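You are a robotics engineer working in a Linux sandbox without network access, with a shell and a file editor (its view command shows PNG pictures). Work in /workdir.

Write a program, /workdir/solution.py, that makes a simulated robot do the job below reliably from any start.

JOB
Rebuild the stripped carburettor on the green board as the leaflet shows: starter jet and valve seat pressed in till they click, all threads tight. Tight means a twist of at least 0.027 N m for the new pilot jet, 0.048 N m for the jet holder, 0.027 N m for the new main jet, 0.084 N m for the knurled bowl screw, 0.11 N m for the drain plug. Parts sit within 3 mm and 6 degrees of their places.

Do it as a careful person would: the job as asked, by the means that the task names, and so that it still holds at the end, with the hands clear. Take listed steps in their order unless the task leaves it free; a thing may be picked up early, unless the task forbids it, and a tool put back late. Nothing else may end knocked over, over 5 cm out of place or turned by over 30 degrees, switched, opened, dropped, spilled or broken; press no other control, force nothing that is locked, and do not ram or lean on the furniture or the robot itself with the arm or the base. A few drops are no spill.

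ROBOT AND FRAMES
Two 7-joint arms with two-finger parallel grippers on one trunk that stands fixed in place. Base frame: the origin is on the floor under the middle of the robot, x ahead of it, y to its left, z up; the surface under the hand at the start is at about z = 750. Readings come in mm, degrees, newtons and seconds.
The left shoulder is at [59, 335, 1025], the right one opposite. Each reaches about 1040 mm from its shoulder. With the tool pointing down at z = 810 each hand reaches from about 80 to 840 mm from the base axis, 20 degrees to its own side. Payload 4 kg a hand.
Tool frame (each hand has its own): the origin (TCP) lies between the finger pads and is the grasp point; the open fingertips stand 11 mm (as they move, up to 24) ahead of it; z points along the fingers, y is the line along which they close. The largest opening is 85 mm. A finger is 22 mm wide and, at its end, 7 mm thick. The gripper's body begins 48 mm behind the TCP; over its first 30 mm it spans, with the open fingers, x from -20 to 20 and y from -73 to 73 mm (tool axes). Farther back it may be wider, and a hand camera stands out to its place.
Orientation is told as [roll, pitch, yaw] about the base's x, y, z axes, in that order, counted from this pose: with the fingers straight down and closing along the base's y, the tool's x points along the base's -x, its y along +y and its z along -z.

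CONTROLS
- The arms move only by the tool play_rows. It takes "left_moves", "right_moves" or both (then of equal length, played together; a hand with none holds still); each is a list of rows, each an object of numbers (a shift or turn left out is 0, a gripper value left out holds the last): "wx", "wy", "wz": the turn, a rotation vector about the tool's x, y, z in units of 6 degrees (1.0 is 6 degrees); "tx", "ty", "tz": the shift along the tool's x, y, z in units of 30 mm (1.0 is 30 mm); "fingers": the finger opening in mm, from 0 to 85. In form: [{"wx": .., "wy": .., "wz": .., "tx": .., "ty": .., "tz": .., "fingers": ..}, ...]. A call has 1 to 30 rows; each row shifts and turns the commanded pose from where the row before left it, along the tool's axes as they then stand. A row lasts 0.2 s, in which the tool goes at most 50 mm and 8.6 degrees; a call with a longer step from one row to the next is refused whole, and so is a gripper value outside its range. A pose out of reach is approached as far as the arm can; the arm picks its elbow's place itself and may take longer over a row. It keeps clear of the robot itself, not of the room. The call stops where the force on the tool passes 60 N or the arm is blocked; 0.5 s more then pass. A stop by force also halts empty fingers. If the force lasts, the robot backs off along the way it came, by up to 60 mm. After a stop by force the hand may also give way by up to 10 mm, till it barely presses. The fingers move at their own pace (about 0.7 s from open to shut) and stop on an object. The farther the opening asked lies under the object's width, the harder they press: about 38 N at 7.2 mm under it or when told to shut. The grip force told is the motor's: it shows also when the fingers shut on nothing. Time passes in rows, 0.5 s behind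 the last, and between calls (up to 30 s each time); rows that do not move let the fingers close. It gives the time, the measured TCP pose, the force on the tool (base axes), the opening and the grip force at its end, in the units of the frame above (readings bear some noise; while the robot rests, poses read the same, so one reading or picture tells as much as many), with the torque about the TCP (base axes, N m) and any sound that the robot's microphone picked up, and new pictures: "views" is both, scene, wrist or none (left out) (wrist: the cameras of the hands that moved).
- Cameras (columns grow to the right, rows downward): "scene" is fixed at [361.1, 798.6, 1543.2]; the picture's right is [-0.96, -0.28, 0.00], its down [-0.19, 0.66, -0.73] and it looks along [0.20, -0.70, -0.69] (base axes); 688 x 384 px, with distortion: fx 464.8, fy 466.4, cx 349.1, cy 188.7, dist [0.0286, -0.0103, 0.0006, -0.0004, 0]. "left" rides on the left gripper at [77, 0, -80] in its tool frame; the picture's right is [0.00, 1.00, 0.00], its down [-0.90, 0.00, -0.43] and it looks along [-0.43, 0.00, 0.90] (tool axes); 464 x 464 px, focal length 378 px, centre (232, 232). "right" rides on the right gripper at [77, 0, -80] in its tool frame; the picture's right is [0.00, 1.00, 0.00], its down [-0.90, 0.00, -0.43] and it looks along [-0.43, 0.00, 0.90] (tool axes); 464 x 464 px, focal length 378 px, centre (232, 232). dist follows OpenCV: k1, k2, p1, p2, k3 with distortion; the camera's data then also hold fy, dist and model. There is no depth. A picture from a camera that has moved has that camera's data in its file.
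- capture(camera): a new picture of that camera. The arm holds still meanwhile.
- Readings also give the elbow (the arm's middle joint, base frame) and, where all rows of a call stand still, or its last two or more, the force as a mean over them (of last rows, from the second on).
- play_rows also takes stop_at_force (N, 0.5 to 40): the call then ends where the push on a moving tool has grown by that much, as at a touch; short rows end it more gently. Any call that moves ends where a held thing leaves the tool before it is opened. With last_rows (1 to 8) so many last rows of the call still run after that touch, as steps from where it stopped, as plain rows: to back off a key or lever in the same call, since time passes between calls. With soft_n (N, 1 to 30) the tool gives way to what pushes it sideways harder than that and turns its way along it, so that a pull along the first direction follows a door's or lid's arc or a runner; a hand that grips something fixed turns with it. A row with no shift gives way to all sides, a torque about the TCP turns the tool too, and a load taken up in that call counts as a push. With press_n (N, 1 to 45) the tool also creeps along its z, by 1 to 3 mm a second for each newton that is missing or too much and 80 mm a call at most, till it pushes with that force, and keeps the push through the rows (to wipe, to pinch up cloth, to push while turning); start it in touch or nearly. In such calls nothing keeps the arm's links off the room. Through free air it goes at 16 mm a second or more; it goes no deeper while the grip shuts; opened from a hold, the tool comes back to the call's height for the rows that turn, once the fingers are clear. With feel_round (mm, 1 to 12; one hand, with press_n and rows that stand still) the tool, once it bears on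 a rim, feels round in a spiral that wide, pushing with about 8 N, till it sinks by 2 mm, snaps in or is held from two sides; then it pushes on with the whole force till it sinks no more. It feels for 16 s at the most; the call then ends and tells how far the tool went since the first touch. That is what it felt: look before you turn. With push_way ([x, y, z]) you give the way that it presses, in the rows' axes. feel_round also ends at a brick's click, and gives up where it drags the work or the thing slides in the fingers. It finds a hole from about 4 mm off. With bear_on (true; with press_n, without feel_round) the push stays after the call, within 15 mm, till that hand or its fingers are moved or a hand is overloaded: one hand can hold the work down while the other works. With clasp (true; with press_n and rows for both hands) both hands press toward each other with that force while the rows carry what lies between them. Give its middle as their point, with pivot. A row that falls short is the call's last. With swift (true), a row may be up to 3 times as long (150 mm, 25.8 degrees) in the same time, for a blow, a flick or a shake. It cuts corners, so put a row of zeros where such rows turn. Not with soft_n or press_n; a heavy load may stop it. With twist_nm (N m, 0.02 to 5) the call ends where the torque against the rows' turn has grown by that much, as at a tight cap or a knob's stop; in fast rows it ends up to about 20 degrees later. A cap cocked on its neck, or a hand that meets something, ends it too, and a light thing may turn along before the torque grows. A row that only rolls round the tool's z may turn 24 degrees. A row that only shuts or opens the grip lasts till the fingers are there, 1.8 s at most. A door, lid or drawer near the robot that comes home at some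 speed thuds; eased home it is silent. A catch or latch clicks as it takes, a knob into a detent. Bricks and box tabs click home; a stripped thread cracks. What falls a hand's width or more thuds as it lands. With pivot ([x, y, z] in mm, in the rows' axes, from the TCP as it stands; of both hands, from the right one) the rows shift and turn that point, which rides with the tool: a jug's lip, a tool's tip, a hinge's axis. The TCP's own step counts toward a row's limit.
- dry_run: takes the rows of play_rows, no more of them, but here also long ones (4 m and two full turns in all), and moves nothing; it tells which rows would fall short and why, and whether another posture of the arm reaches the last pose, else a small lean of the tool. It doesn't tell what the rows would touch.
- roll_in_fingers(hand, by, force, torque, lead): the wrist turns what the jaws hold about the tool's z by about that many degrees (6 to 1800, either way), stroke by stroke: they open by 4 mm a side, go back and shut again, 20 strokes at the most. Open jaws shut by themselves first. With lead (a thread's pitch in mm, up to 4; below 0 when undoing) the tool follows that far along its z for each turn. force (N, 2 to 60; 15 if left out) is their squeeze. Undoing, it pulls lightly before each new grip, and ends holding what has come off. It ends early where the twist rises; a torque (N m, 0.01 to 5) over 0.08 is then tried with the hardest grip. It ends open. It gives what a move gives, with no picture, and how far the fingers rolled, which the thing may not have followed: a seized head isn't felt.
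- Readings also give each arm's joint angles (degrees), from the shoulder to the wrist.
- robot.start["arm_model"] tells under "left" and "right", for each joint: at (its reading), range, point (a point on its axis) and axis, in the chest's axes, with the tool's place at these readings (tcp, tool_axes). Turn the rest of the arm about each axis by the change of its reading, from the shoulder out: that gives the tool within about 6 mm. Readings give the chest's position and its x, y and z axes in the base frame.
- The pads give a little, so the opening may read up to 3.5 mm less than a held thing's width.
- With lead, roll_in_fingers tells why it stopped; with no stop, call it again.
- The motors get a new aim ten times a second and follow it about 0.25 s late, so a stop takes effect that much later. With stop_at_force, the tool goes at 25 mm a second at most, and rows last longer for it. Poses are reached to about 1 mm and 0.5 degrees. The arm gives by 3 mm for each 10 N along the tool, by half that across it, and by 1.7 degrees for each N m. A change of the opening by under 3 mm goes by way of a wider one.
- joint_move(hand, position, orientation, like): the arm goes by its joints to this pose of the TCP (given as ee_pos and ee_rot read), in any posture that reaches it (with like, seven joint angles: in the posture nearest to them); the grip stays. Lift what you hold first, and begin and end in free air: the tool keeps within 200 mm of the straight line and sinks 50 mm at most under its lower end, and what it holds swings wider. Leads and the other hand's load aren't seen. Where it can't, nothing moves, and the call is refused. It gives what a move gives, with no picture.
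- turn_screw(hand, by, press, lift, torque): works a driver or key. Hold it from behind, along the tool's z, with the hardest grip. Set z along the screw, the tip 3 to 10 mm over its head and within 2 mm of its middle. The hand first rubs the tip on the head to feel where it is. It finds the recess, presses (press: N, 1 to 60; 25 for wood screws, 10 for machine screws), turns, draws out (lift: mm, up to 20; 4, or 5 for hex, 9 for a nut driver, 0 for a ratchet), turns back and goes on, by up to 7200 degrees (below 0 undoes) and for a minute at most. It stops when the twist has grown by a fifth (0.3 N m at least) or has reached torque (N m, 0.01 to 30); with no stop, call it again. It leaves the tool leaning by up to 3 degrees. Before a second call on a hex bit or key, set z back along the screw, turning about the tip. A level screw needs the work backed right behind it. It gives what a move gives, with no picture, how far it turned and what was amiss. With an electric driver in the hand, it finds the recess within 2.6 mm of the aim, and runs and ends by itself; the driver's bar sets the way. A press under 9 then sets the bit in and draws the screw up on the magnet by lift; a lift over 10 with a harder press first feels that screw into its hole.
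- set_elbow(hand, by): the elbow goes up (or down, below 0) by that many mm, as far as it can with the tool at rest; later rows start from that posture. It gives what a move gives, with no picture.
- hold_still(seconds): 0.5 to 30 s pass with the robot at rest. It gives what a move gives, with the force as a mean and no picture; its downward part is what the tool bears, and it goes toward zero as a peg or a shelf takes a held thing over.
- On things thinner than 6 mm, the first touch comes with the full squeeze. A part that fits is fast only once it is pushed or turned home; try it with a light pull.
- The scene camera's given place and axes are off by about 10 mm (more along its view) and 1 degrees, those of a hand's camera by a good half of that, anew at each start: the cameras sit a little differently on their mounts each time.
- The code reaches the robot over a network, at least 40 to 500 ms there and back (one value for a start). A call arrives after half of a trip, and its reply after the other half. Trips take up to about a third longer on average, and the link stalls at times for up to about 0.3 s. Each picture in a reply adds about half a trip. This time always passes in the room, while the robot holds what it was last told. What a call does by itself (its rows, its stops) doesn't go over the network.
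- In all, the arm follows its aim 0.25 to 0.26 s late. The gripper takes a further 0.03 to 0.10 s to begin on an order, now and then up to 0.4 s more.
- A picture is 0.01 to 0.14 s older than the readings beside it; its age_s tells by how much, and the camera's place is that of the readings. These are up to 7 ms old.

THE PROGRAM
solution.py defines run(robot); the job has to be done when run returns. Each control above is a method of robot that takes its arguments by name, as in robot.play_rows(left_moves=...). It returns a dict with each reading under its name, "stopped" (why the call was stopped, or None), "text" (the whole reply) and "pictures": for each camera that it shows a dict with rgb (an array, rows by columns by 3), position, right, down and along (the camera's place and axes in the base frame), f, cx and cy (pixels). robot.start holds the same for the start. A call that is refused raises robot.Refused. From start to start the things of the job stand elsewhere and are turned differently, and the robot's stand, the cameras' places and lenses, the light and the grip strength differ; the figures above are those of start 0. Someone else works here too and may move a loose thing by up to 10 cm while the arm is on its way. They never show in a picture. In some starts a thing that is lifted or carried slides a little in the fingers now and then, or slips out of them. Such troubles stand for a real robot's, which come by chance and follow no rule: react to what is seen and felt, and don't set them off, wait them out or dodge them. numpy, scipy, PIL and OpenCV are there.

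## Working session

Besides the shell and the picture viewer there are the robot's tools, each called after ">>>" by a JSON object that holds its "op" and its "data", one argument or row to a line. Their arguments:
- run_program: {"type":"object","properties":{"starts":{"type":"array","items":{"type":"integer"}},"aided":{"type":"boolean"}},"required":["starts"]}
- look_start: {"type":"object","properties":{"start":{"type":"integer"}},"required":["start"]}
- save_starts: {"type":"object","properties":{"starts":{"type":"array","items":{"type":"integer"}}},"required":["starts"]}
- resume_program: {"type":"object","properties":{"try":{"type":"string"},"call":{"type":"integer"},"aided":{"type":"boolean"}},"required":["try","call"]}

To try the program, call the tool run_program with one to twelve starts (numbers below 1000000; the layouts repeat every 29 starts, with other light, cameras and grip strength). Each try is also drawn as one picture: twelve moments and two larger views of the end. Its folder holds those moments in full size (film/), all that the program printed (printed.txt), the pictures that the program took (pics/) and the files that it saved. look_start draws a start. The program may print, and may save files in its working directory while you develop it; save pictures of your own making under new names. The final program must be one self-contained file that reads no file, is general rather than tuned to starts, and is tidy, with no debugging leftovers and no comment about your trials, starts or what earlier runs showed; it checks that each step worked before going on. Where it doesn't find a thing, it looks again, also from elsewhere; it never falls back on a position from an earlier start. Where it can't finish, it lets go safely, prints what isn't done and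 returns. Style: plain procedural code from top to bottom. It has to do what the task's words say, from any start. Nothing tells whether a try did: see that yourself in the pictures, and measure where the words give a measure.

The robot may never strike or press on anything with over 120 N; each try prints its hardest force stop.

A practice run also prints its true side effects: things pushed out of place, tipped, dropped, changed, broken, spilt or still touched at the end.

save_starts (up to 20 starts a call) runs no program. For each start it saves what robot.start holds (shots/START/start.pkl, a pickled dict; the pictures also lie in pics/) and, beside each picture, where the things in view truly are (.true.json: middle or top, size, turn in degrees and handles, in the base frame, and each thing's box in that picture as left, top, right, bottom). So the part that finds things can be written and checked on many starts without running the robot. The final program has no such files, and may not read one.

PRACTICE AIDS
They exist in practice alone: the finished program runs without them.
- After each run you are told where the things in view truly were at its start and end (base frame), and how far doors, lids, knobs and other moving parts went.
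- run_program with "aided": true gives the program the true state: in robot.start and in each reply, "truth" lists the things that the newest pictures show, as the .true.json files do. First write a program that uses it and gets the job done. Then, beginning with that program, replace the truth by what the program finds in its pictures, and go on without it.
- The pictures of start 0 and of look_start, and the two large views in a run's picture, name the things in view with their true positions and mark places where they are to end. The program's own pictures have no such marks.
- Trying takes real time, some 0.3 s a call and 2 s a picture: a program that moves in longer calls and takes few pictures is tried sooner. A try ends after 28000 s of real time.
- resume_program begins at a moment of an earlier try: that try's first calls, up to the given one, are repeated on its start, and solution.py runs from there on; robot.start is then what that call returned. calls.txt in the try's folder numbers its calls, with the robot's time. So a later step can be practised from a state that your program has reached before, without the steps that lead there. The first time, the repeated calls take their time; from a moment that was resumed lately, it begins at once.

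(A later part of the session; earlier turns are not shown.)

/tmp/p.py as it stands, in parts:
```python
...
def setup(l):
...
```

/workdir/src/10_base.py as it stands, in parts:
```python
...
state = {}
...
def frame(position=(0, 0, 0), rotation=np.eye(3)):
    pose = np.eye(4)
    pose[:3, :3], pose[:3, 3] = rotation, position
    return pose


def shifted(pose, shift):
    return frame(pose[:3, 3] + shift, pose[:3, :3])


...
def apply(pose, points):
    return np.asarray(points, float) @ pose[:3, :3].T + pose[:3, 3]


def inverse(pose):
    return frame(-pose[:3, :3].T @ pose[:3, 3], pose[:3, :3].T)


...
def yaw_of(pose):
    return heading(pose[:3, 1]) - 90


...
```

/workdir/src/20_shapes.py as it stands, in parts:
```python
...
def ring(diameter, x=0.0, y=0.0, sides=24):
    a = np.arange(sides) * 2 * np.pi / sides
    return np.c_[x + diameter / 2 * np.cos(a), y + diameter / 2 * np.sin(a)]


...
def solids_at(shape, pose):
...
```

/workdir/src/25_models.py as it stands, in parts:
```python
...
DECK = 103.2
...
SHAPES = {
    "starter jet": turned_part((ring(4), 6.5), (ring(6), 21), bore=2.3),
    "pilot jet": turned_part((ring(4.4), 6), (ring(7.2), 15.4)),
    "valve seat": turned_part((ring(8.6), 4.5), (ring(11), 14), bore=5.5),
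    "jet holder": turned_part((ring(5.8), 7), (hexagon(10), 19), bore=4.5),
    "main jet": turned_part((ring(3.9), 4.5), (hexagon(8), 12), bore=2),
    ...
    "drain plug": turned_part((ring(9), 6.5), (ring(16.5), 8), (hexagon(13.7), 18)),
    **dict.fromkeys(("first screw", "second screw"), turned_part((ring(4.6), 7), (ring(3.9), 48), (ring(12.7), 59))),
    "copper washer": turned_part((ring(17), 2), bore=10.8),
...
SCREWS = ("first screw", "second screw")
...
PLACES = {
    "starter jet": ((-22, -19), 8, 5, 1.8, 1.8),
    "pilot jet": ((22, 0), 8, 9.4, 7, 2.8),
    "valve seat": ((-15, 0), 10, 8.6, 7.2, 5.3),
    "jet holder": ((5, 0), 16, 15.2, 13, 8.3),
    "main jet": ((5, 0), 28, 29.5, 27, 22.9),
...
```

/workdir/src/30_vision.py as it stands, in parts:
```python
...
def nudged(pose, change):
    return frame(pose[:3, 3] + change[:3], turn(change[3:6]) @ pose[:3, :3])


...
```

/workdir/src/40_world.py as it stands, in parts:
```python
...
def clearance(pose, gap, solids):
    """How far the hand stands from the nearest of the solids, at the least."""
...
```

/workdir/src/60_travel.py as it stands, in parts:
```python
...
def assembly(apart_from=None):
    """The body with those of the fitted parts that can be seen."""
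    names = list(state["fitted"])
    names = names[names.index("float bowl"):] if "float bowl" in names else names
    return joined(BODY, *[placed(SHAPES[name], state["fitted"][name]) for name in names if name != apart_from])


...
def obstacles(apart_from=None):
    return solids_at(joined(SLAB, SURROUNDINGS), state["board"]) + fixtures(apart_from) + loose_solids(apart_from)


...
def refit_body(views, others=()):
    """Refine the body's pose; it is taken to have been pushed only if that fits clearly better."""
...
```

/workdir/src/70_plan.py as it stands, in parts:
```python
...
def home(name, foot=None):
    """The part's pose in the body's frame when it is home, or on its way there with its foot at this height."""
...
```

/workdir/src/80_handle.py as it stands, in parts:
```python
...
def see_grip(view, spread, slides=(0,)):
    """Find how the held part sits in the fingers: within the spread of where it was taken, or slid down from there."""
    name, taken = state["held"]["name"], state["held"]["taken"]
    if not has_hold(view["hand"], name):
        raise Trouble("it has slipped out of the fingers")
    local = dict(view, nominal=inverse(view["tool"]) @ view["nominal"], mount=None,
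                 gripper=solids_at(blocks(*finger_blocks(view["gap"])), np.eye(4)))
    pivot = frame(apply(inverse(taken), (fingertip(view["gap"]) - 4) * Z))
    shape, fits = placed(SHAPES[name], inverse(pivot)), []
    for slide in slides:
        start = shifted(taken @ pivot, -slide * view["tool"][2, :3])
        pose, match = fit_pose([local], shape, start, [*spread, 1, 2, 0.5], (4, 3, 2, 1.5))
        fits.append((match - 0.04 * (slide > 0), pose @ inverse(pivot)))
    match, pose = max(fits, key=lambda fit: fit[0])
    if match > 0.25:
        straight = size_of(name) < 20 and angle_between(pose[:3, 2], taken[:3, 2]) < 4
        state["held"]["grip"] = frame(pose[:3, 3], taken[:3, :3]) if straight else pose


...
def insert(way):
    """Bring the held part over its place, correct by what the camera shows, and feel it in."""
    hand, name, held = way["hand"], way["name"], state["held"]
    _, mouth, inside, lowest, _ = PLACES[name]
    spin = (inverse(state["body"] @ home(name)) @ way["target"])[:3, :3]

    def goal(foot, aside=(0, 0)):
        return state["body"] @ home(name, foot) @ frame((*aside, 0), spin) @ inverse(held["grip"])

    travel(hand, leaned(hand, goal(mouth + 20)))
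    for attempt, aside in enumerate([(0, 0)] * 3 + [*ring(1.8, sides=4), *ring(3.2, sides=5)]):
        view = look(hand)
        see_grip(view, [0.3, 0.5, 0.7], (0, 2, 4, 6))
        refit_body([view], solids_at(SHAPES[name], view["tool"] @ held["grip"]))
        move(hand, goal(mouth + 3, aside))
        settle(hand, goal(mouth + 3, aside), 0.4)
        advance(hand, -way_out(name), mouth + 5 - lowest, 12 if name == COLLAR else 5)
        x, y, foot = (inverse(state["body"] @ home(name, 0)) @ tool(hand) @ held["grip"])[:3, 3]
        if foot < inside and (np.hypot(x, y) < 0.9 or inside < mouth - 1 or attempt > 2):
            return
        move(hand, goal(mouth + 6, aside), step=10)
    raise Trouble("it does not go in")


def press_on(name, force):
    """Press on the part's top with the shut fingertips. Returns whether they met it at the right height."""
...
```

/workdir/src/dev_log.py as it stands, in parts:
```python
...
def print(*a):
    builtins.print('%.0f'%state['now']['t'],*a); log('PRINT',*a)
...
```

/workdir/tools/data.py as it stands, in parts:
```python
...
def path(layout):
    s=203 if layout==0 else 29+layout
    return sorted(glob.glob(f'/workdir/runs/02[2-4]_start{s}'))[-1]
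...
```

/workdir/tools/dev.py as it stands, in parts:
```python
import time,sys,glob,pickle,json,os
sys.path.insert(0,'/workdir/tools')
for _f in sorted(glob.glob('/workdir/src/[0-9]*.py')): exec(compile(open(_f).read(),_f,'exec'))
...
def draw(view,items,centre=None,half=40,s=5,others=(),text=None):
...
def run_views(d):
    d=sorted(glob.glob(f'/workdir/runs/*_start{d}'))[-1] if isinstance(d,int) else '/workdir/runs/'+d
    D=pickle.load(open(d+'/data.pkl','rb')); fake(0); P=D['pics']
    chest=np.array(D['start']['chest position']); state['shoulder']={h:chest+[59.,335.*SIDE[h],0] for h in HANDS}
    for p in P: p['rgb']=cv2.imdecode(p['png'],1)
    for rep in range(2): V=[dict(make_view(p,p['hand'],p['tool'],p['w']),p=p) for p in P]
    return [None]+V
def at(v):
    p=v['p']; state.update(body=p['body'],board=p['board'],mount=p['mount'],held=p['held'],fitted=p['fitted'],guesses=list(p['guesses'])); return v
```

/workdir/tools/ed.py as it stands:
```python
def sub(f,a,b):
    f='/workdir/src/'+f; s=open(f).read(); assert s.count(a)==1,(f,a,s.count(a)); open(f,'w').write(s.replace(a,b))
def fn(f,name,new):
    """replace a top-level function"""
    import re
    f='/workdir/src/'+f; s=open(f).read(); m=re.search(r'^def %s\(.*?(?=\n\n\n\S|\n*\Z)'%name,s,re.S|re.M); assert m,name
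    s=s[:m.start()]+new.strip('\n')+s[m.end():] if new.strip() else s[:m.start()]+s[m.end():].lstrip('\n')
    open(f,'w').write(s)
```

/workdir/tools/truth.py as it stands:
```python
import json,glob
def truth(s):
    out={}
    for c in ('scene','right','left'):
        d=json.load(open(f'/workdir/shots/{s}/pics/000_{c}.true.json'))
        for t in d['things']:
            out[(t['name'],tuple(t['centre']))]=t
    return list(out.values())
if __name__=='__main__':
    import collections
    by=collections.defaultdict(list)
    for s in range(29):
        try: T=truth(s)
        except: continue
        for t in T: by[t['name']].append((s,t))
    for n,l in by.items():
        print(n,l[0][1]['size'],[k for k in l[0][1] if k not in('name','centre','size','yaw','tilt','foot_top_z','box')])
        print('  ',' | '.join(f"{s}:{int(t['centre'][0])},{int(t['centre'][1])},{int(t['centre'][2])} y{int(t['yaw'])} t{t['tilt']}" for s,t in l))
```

View /tmp/a.png

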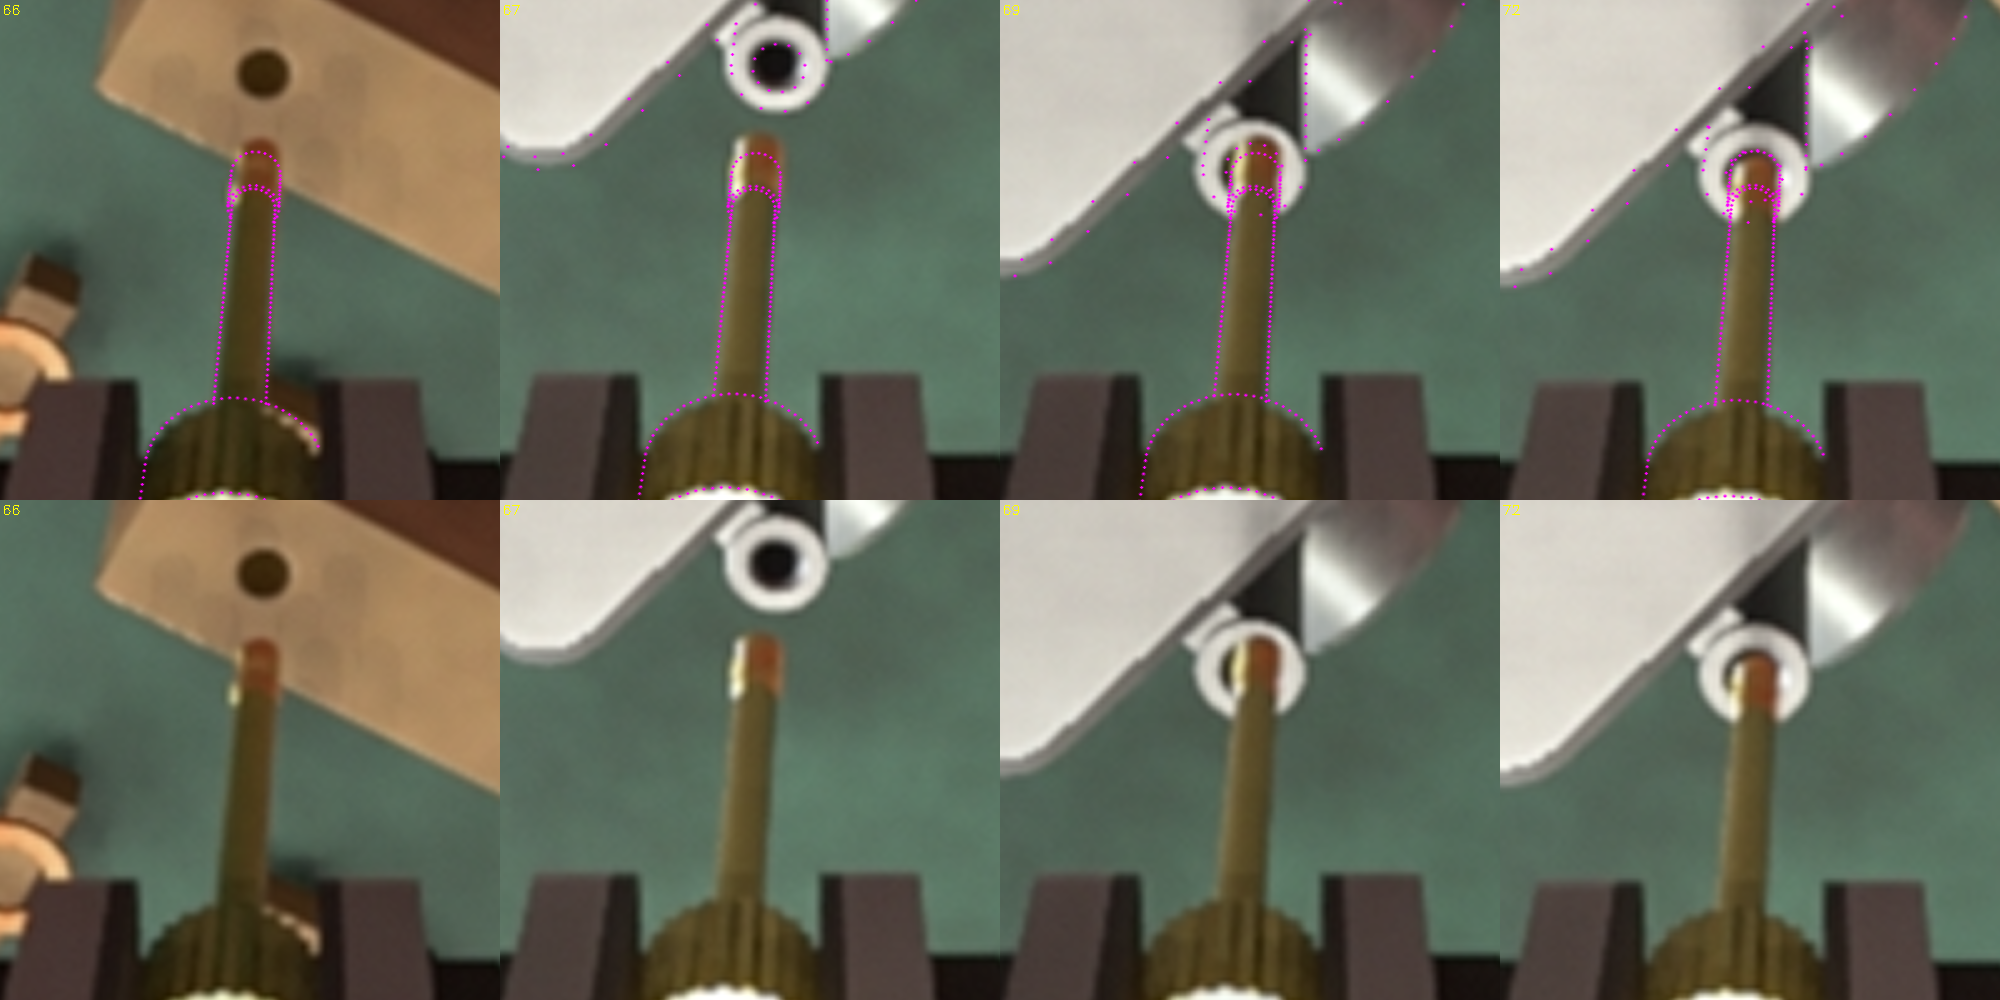

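```bash
cd /workdir && export OMP_NUM_THREADS=1 OPENBLAS_NUM_THREADS=1 && cat > /tmp/e2.py <<'EOF'
import sys; sys.path.insert(0,'/workdir/tools')
from ed import *
H='80_handle.py'
sub(H,'''    for slide in slides:
        start = shifted(taken @ pivot, -slide * view["tool"][2, :3])
''','''    for slide, tilt in product(slides, (0, -2, 2, -4, 4, -6, 6) if name in SCREWS and len(slides) > 1 else (0,)):
        start = nudged(taken @ pivot, np.r_[-slide * view["tool"][2, :3], tilt * Y])
''')
sub(H,'enumerate([(0, 0)] * 3 + [*ring(1.8, sides=4), *ring(3.2, sides=5)])','enumerate([(0, 0)] * 4 + [*ring(1.6, sides=4), (0, 0), *ring(3, sides=5)])')
EOF
python3 /tmp/e2.py; cat > /tmp/g2.py <<'EOF'
exec(open('/workdir/tools/dev.py').read())
has_hold=lambda h,n: True
ims=[]
for d in ('027_start297','027_start317','027_start293','027_start294','027_start301','027_start303','027_start307','027_start312'):
    V=run_views(d); cur=None; k=0
    for i,v in enumerate(V):
        if v is None or not v['p']['held'] or v['p']['held']['name'] not in SCREWS: cur=None; continue
        at(v); n=state['held']['name']
        if cur is None:
            cur=dict(state['held']); cur['taken']=cur['grip']; state['held']=cur; k=0
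            see_grip(v,[1,.5,.3]); cur['taken']=cur['grip']; continue
        state['held']=cur; t0=time.time(); see_grip(v,[.3,.5,.7],(0,2,4,6)); k+=1
        P=v['tool']@cur['grip']; refit_body([v],solids_at(SHAPES[n],P))
        print(d,i,n,cur['grip'][:3,3],'%.1fs'%(time.time()-t0))
        if k==1: ims.append(draw(v,[(SHAPES[n],P),(assembly(),state['body'])],apply(P,-8*Z),half=28,s=7,text=d[-3:]+' '+str(i)))
ims+=[ims[0]*0]*(15-len(ims))
cv2.imwrite('/tmp/a.png',np.vstack([np.hstack(ims[j:j+5]) for j in (0,5,10)]))
EOF
python3 /tmp/g2.py; cat /tmp/qa.txt /tmp/qb.txt | sort -n
```

```text
027_start297 67 first screw [-2.49  0.59 74.69] 1.3s
027_start297 68 first screw [-5.54  0.3  74.33] 1.5s
027_start297 69 first screw [-6.3   0.18 74.22] 1.1s
027_start297 70 first screw [-5.03  0.05 74.47] 1.3s
027_start297 71 first screw [-7.23 -0.04 74.11] 1.4s
027_start297 72 first screw [-7.1  -0.11 74.13] 1.1s
027_start317 40 first screw [-2.93  0.06 74.96] 1.0s
027_start317 46 second screw [-10.05  -0.26  74.06] 1.7s
027_start317 47 second screw [-9.99 -0.36 74.12] 2.0s
027_start293 45 first screw [-2.    0.22 75.38] 1.4s
027_start293 51 second screw [-9.95  0.6  72.7 ] 2.0s
027_start294 45 first screw [-2.09 -0.63 79.69] 1.5s
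027_start294 51 second screw [-8.8  -0.09 74.24] 1.6s
027_start301 56 first screw [-0.86  0.07 75.97] 1.3s
027_start301 62 second screw [-9.23  0.29 74.03] 1.4s
027_start301 63 second screw [-9.55  0.2  74.01] 1.6s
027_start301 64 second screw [-10.07   0.23  73.93] 1.4s
027_start303 45 first screw [ 0.61  0.73 74.79] 1.2s
027_start303 51 second screw [-4.99  0.09 74.84] 1.8s
027_start307 58 first screw [-11.63  -0.73  73.58] 1.3s
027_start307 64 second screw [-10.89   0.08  75.48] 1.7s
027_start312 46 first screw [-8.25 -0.16 74.12] 1.2s
027_start312 52 second screw [-15.43  -1.03  72.94] 0.7s
027_start312 53 second screw [-7.5  -0.28 74.95] 1.0s
0  11s
1 val:l7.9 nee:[L10 30>30]r6.2 26s
2 move [-20. -50.] 0 (1s) 12s
3 clear float bowl[R3 0>0] move [-30. -10.] 0 (14s) 23s
4 clear valve seat[R2 0>0] move [-70. -20.] -60 (7s) 14s
5 move [-80. -80.] 60 (4s) nee:r14.1 twi:l8.3 13s
6 nee:l13.5 9s
7 move [-60. -20.] 0 (0s) 7s
8 move [-40.  10.] 0 (0s) mai:[L5 0>0]r2.9 11s
9 move [-30.  30.] 30 (1s) pil:[R7 58>30]r3.0 val:l7.4 mai:[L6 2>55][L7 60>30]r3.0 nee:l7.8 15s
10 move [-50. -20.] 0 (0s) dra:[R6 0>0]l2.5 11s
11 clear main jet[L3 0>0] move [-30. -10.] 0 (5s) pil:[L5 15>15]l3.9 17s
12  9s
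13 clear drain plug[L2 0>0] move [-50. -20.] 0 (13s) pil:[L8 61>30]r3.1 val:[L2 0>0]r6.3 mai:[L5 0>0]r3.2 nee:l10.1 29s
14 move [0. 0.] -45 (1s) sta:[L5 0>0]l3.2 nee:r15.1 twi:[L3 22>0]r2.6 19s
15 move [-40. -10.] 0 (1s) pil:[L5 15>15]r3.1 hol:[L2 0>0]r2.4 mai:[L3 0>0]r2.9 nee:l11.2 twi:l12.7 16s
16 move [ 0. 20.] -15 (2s) 11s
18 move [0. 0.] -15 (1s) hol:[L9 9>15][R8 50>40]l2.4 17s
20 nee:r8.4 9s
```

View /tmp/a.png

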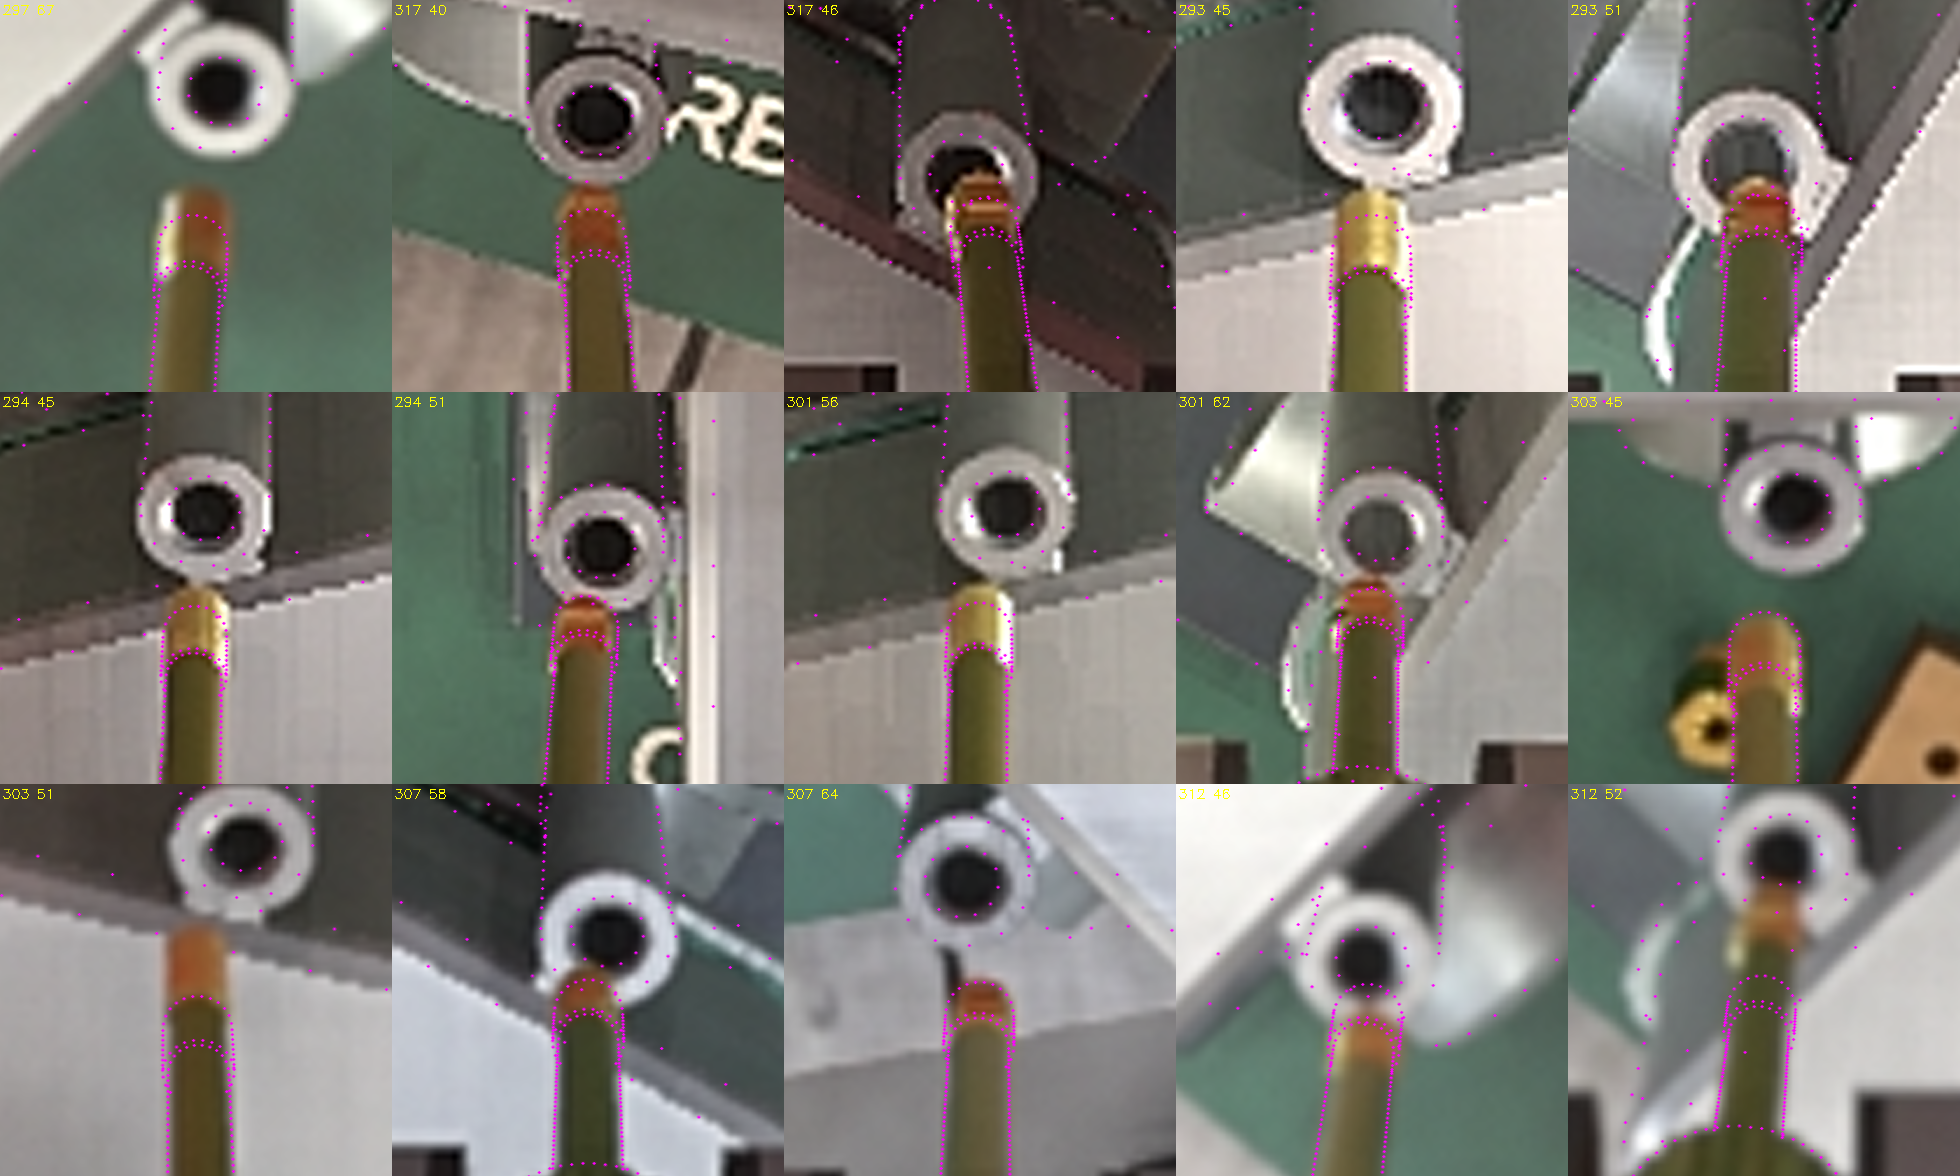

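```bash
cd /workdir && export OMP_NUM_THREADS=1 OPENBLAS_NUM_THREADS=1 && cat > /tmp/e2.py <<'EOF'
import sys; sys.path.insert(0,'/workdir/tools')
from ed import *
H='80_handle.py'
sub(H,'''    for slide, tilt in product(slides, (0, -2, 2, -4, 4, -6, 6) if name in SCREWS and len(slides) > 1 else (0,)):
        start = nudged(taken @ pivot, np.r_[-slide * view["tool"][2, :3], tilt * Y])
''','''    for slide in slides:
        start = frame((taken @ pivot)[:3, 3] - slide * view["tool"][2, :3], state["held"]["grip"][:3, :3])
''')
sub('25_models.py','(ring(4.6), 7), (ring(3.9), 48)','(ring(4.3), 11), (ring(3.8), 48)')
EOF
python3 /tmp/e2.py; python3 /tmp/g2.py; cat /tmp/qa.txt /tmp/qb.txt | sort -n | tail -11
```

```text
027_start297 67 first screw [-0.32  0.62 74.59] 0.4s
027_start297 68 first screw [ 0.51  1.76 74.59] 0.3s
027_start297 69 first screw [-0.26  1.78 74.59] 0.3s
027_start297 70 first screw [-1.33  1.46 74.57] 0.3s
027_start297 71 first screw [-1.75  1.2  74.59] 0.3s
027_start297 72 first screw [-1.82  0.23 75.15] 0.3s
027_start317 40 first screw [-0.96 -0.07 74.87] 0.4s
027_start317 46 second screw [-7.8  -0.45 74.36] 0.7s
027_start317 47 second screw [-8.33 -0.5  74.29] 0.7s
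027_start293 45 first screw [ 0.56  0.19 75.  ] 0.6s
027_start293 51 second screw [-8.66  0.47 72.97] 0.3s
027_start294 45 first screw [ 0.47 -0.51 79.73] 0.3s
027_start294 51 second screw [-8.26 -0.1  74.12] 0.8s
027_start301 56 first screw [ 1.01  0.12 75.79] 0.5s
027_start301 62 second screw [-7.89  0.25 74.22] 0.4s
027_start301 63 second screw [-8.04  0.19 74.28] 0.5s
027_start301 64 second screw [-8.67  0.24 74.15] 0.4s
027_start303 45 first screw [ 1.27  0.75 74.45] 0.6s
027_start303 51 second screw [ 1.1   0.03 75.4 ] 0.6s
027_start307 58 first screw [-11.5   -0.79  76.1 ] 0.3s
027_start307 64 second screw [-9.44  0.09 73.79] 0.8s
027_start312 46 first screw [-10.     0.22  73.82] 0.4s
027_start312 52 second screw [-8.87  0.35 74.51] 0.8s
027_start312 53 second screw [-9.83 -0.04 74.42] 0.8s
15 move [-40. -10.] 0 (1s) pil:[L5 15>15]r3.1 hol:[L2 0>0]r2.4 mai:[L3 0>0]r2.9 nee:l11.2 twi:l12.7 16s
16 move [ 0. 20.] -15 (2s) 11s
17 clear float bowl[R3 0>0] move [ 10. -80.] -30 (6s) nee:l7.6 gas:r9.9 16s
18 move [0. 0.] -15 (1s) hol:[L9 9>15][R8 50>40]l2.4 17s
19 pil:[L9 62>30]r2.8 mai:[L6 15>15]l2.8 nee:l7.9 21s
20 nee:r8.4 9s
21 move [-10.   0.] -60 (6s) nee:l10.4 17s
22 clear float bowl[R3 0>0] move [-140.  -30.] 0 (6s) mai:[R9 15>15]r3.4 dra:[L5 15>15]l2.5 21s
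23 move [-20.  10.] 15 (1s) val:l7.4 16s
24 move [0. 0.] 30 (1s) val:[R8 11>15][R7 60>30]r6.2 29s
26 move [-70. -10.] -90 (5s) val:l7.0 20s
```

View /tmp/a.png

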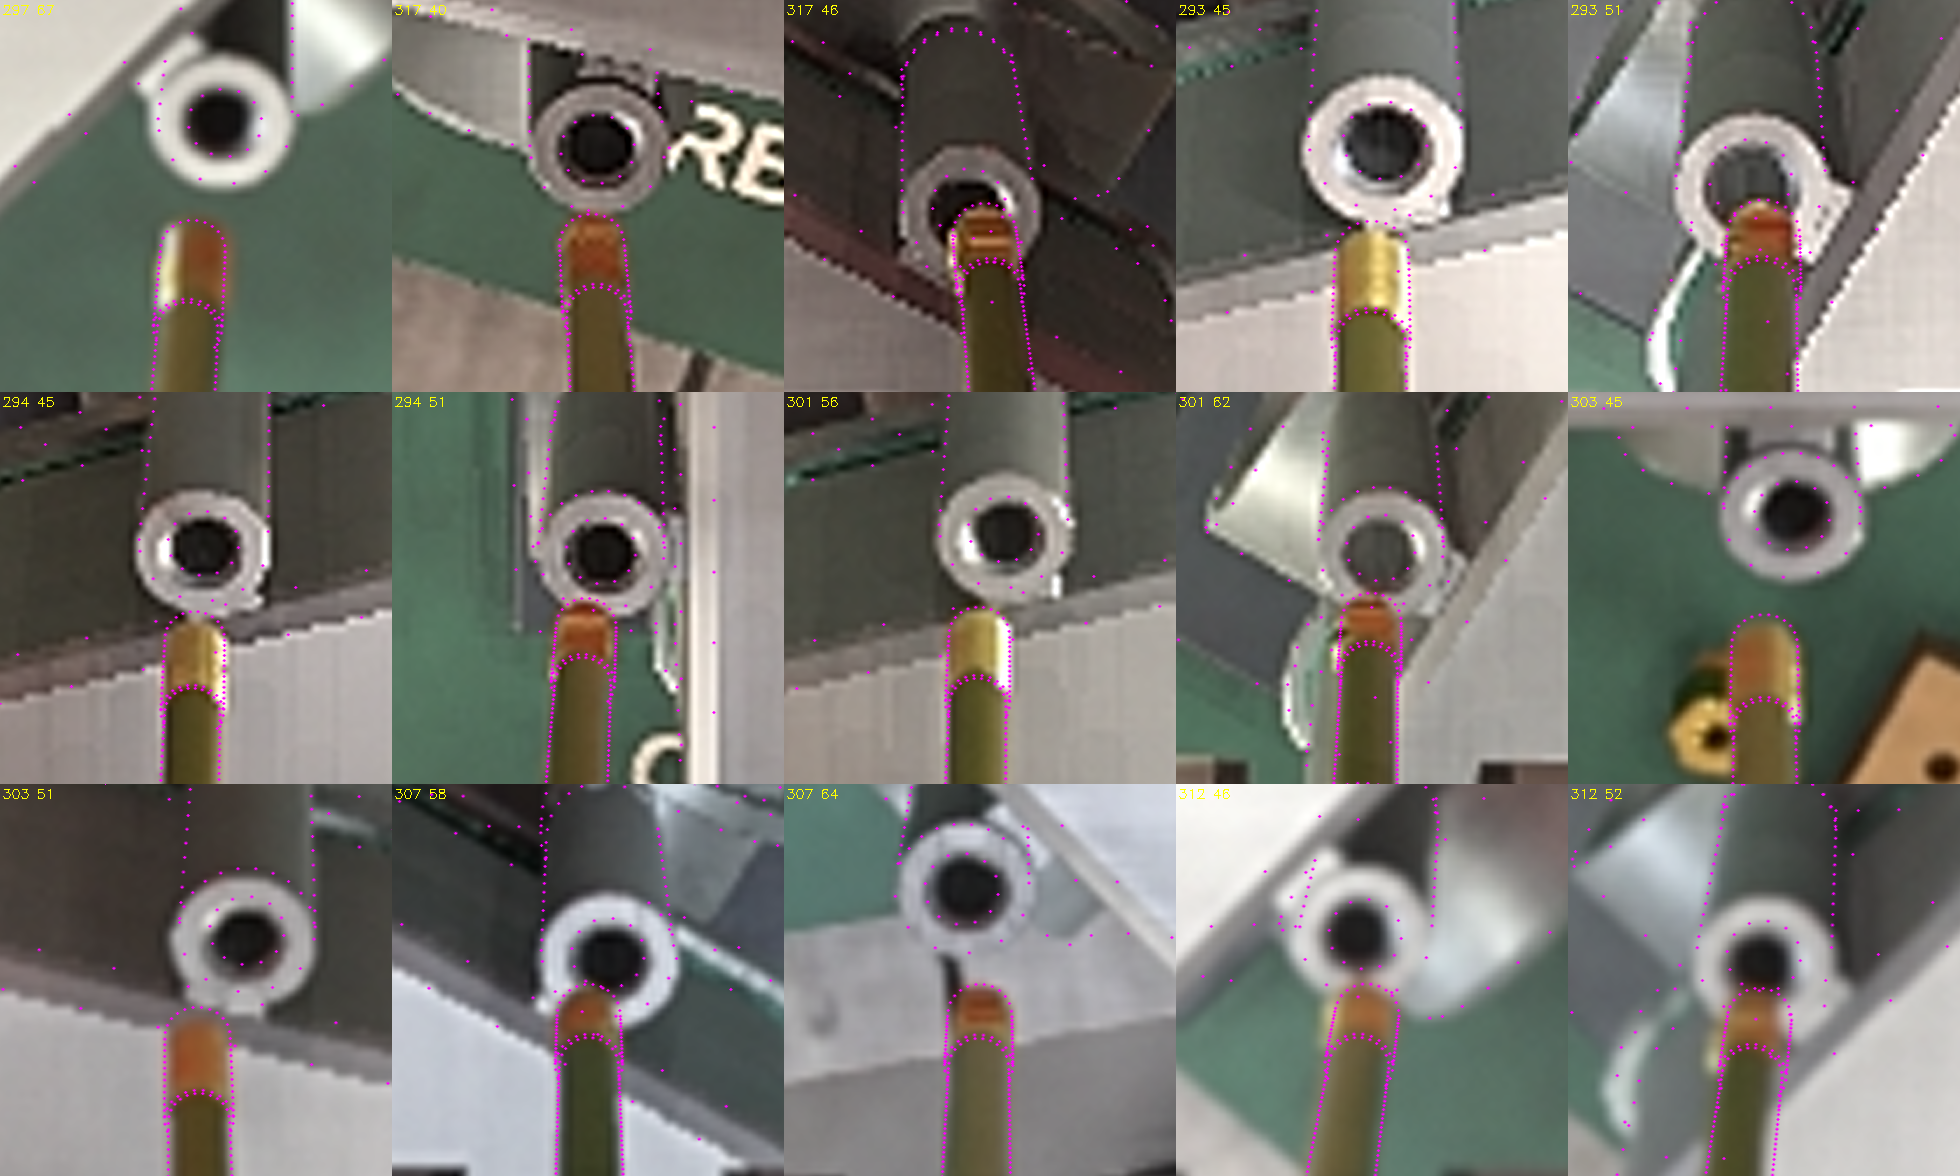

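```bash
cd /workdir && export OMP_NUM_THREADS=1 OPENBLAS_NUM_THREADS=1 && cat > /tmp/e2.py <<'EOF'
import sys; sys.path.insert(0,'/workdir/tools')
from ed import *
H='80_handle.py'
sub(H,'''        start = frame((taken @ pivot)[:3, 3] - slide * view["tool"][2, :3], state["held"]["grip"][:3, :3])
''','''        start = shifted(taken @ pivot, -slide * view["tool"][2, :3])
''')
sub(H,'[*spread, 1, 2, 0.5]','[*spread, 0.4, 2, 0.5]')
EOF
python3 /tmp/e2.py; python3 /tmp/g2.py; cat /tmp/qa.txt /tmp/qb.txt | sort -n | tail -5; grep -e "first screw" -e advance runs/027_start294/log.txt | sed -n 6,14p | cut -c1-200; ./mk dev_log; cat > /tmp/pp.py <<'EOF'
exec(open('/tmp/p.py').read().split("if __name__")[0])
setup(0)
travel=lambda h,p,f=None: print(h,(inverse(state['body'])@p)[:3,3]-[0,0,DECK+20+24.2],yaw_of(inverse(state['body'])@p),clearance(shifted(p,-20*Z),0,obstacles(NAME)))
settle=advance=play=rise=lambda *a,**k:0
state['busy']='left'
for n in list(PLACES)[:7]:
    state['fitted'][n]=home(n)
    for NAME in ('starter jet','float needle' if 'float needle' in state['fitted'] else 'valve seat'):
        if NAME in state['fitted']: t0=time.time(); print(n,NAME,end=' '); press_on(NAME,8); print(time.time()-t0)
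EOF
python3 /tmp/pp.py
```

```text
027_start297 67 first screw [-0.32  0.61 74.61] 0.4s
027_start297 68 first screw [ 0.09  0.71 74.6 ] 0.2s
027_start297 69 first screw [-0.65  0.53 74.62] 0.1s
027_start297 70 first screw [-1.43  0.3  74.58] 0.3s
027_start297 71 first screw [-1.6   0.98 74.63] 0.4s
027_start297 72 first screw [-1.16  0.23 74.55] 0.3s
027_start317 40 first screw [-0.93 -0.07 74.86] 0.3s
027_start317 46 second screw [-7.8  -0.44 74.35] 0.4s
027_start317 47 second screw [-8.31 -0.47 74.25] 0.2s
027_start293 45 first screw [ 0.54  0.19 75.04] 0.3s
027_start293 51 second screw [-8.67  0.45 72.97] 0.3s
027_start294 45 first screw [ 0.46 -0.47 79.77] 0.3s
027_start294 51 second screw [-8.27 -0.08 74.12] 0.2s
027_start301 56 first screw [ 1.01  0.12 75.8 ] 0.3s
027_start301 62 second screw [-7.92  0.2  74.24] 0.4s
027_start301 63 second screw [-8.05  0.16 74.3 ] 0.4s
027_start301 64 second screw [-8.7   0.21 74.17] 0.4s
027_start303 45 first screw [ 1.15  0.71 74.46] 0.3s
027_start303 51 second screw [ 1.08  0.03 75.42] 0.4s
027_start307 58 first screw [-10.46  -0.74  74.09] 0.2s
027_start307 64 second screw [-9.41  0.09 73.84] 0.3s
027_start312 46 first screw [-10.01  -0.04  73.82] 0.3s
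027_start312 52 second screw [-8.91  0.3  74.53] 0.3s
027_start312 53 second screw [-9.82  0.04 74.43] 0.3s
24 move [0. 0.] 30 (1s) val:[R8 11>15][R7 60>30]r6.2 29s
25 move [0. 0.] -15 (0s) 9s
26 move [-70. -10.] -90 (5s) val:l7.0 20s
27 nee:r13.4 8s
28 val:[L6 54>30]l6.4 15s
 248.9 TAKE first screw right cost 3.5 lean 0 u 64 grip [ 0.   0.  74.4] 
 268.2   advance False foot [46.1  0.3 27.3] F [0.8 0.  0. ]
 381.9   seen #47 first screw merit 0.75 miss [-0.1 -0.   0.6] tilt 0.6 yaw -2 None
 412.4   advance False foot [-46.5  -0.8  26.1] F [-0.8  0.4 -0.1]
 555.9   advance True foot [-0.1 -0.1 52.8] F [ 0.9 -0.1  0.9]
 604.3   advance False foot [-0.4  0.3 47.7] F [-2.6 -0.1  3.6]
 728.9   advance True foot [ 570.4 -235.1  787.1] F [ 0.3 -0.2 -0.3]
 769.4   advance False foot [ 63.5   0.2 -26.3] F [ 0.3 -5.9 -0.1]
 776.0   advance False foot [ 63.9  -0.1 -26.3] F [ 0.6 -6.2  2.4]
starter jet starter jet left [-20.45 -24.8   22.28] -75.00000000000003 3.883299040723628
2.0116686820983887
pilot jet starter jet left [-20.45 -24.8   22.28] -75.00000000000003 3.883299040723628
2.009103298187256
valve seat starter jet left [-20.45 -24.8   22.28] -75.00000000000003 3.883299040723628
2.3348679542541504
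valve seat valve seat left [-9.2   1.55 18.78] -165.0 2.7999999999999545
1.7457115650177002
jet holder starter jet left [-20.45 -24.8   22.28] -75.00000000000003 3.883299040723628
1.870469570159912
jet holder valve seat left [-13.59  -1.41  18.78] -135.0 0.7801661429593878
1.750605821609497
main jet starter jet left [-20.45 -24.8   22.28] -75.00000000000003 3.883299040723628
1.7271418571472168
main jet valve seat left [-13.59  -1.41  18.78] -135.0 0.7801661429593878
1.440521240234375
float needle starter jet left [-20.45 -24.8   22.28] -75.00000000000003 3.883299040723628
1.4704608917236328
float needle float needle left [-13.5    2.6   25.58] -120.00000000000003 1.5638438763306794
1.2682404518127441
jet baffle starter jet left [-20.45 -24.8   22.28] -75.00000000000003 3.883299040723628
1.294356107711792
jet baffle float needle left [-13.5    2.6   25.58] -120.00000000000003 1.5638438763306794
1.3459420204162598
```

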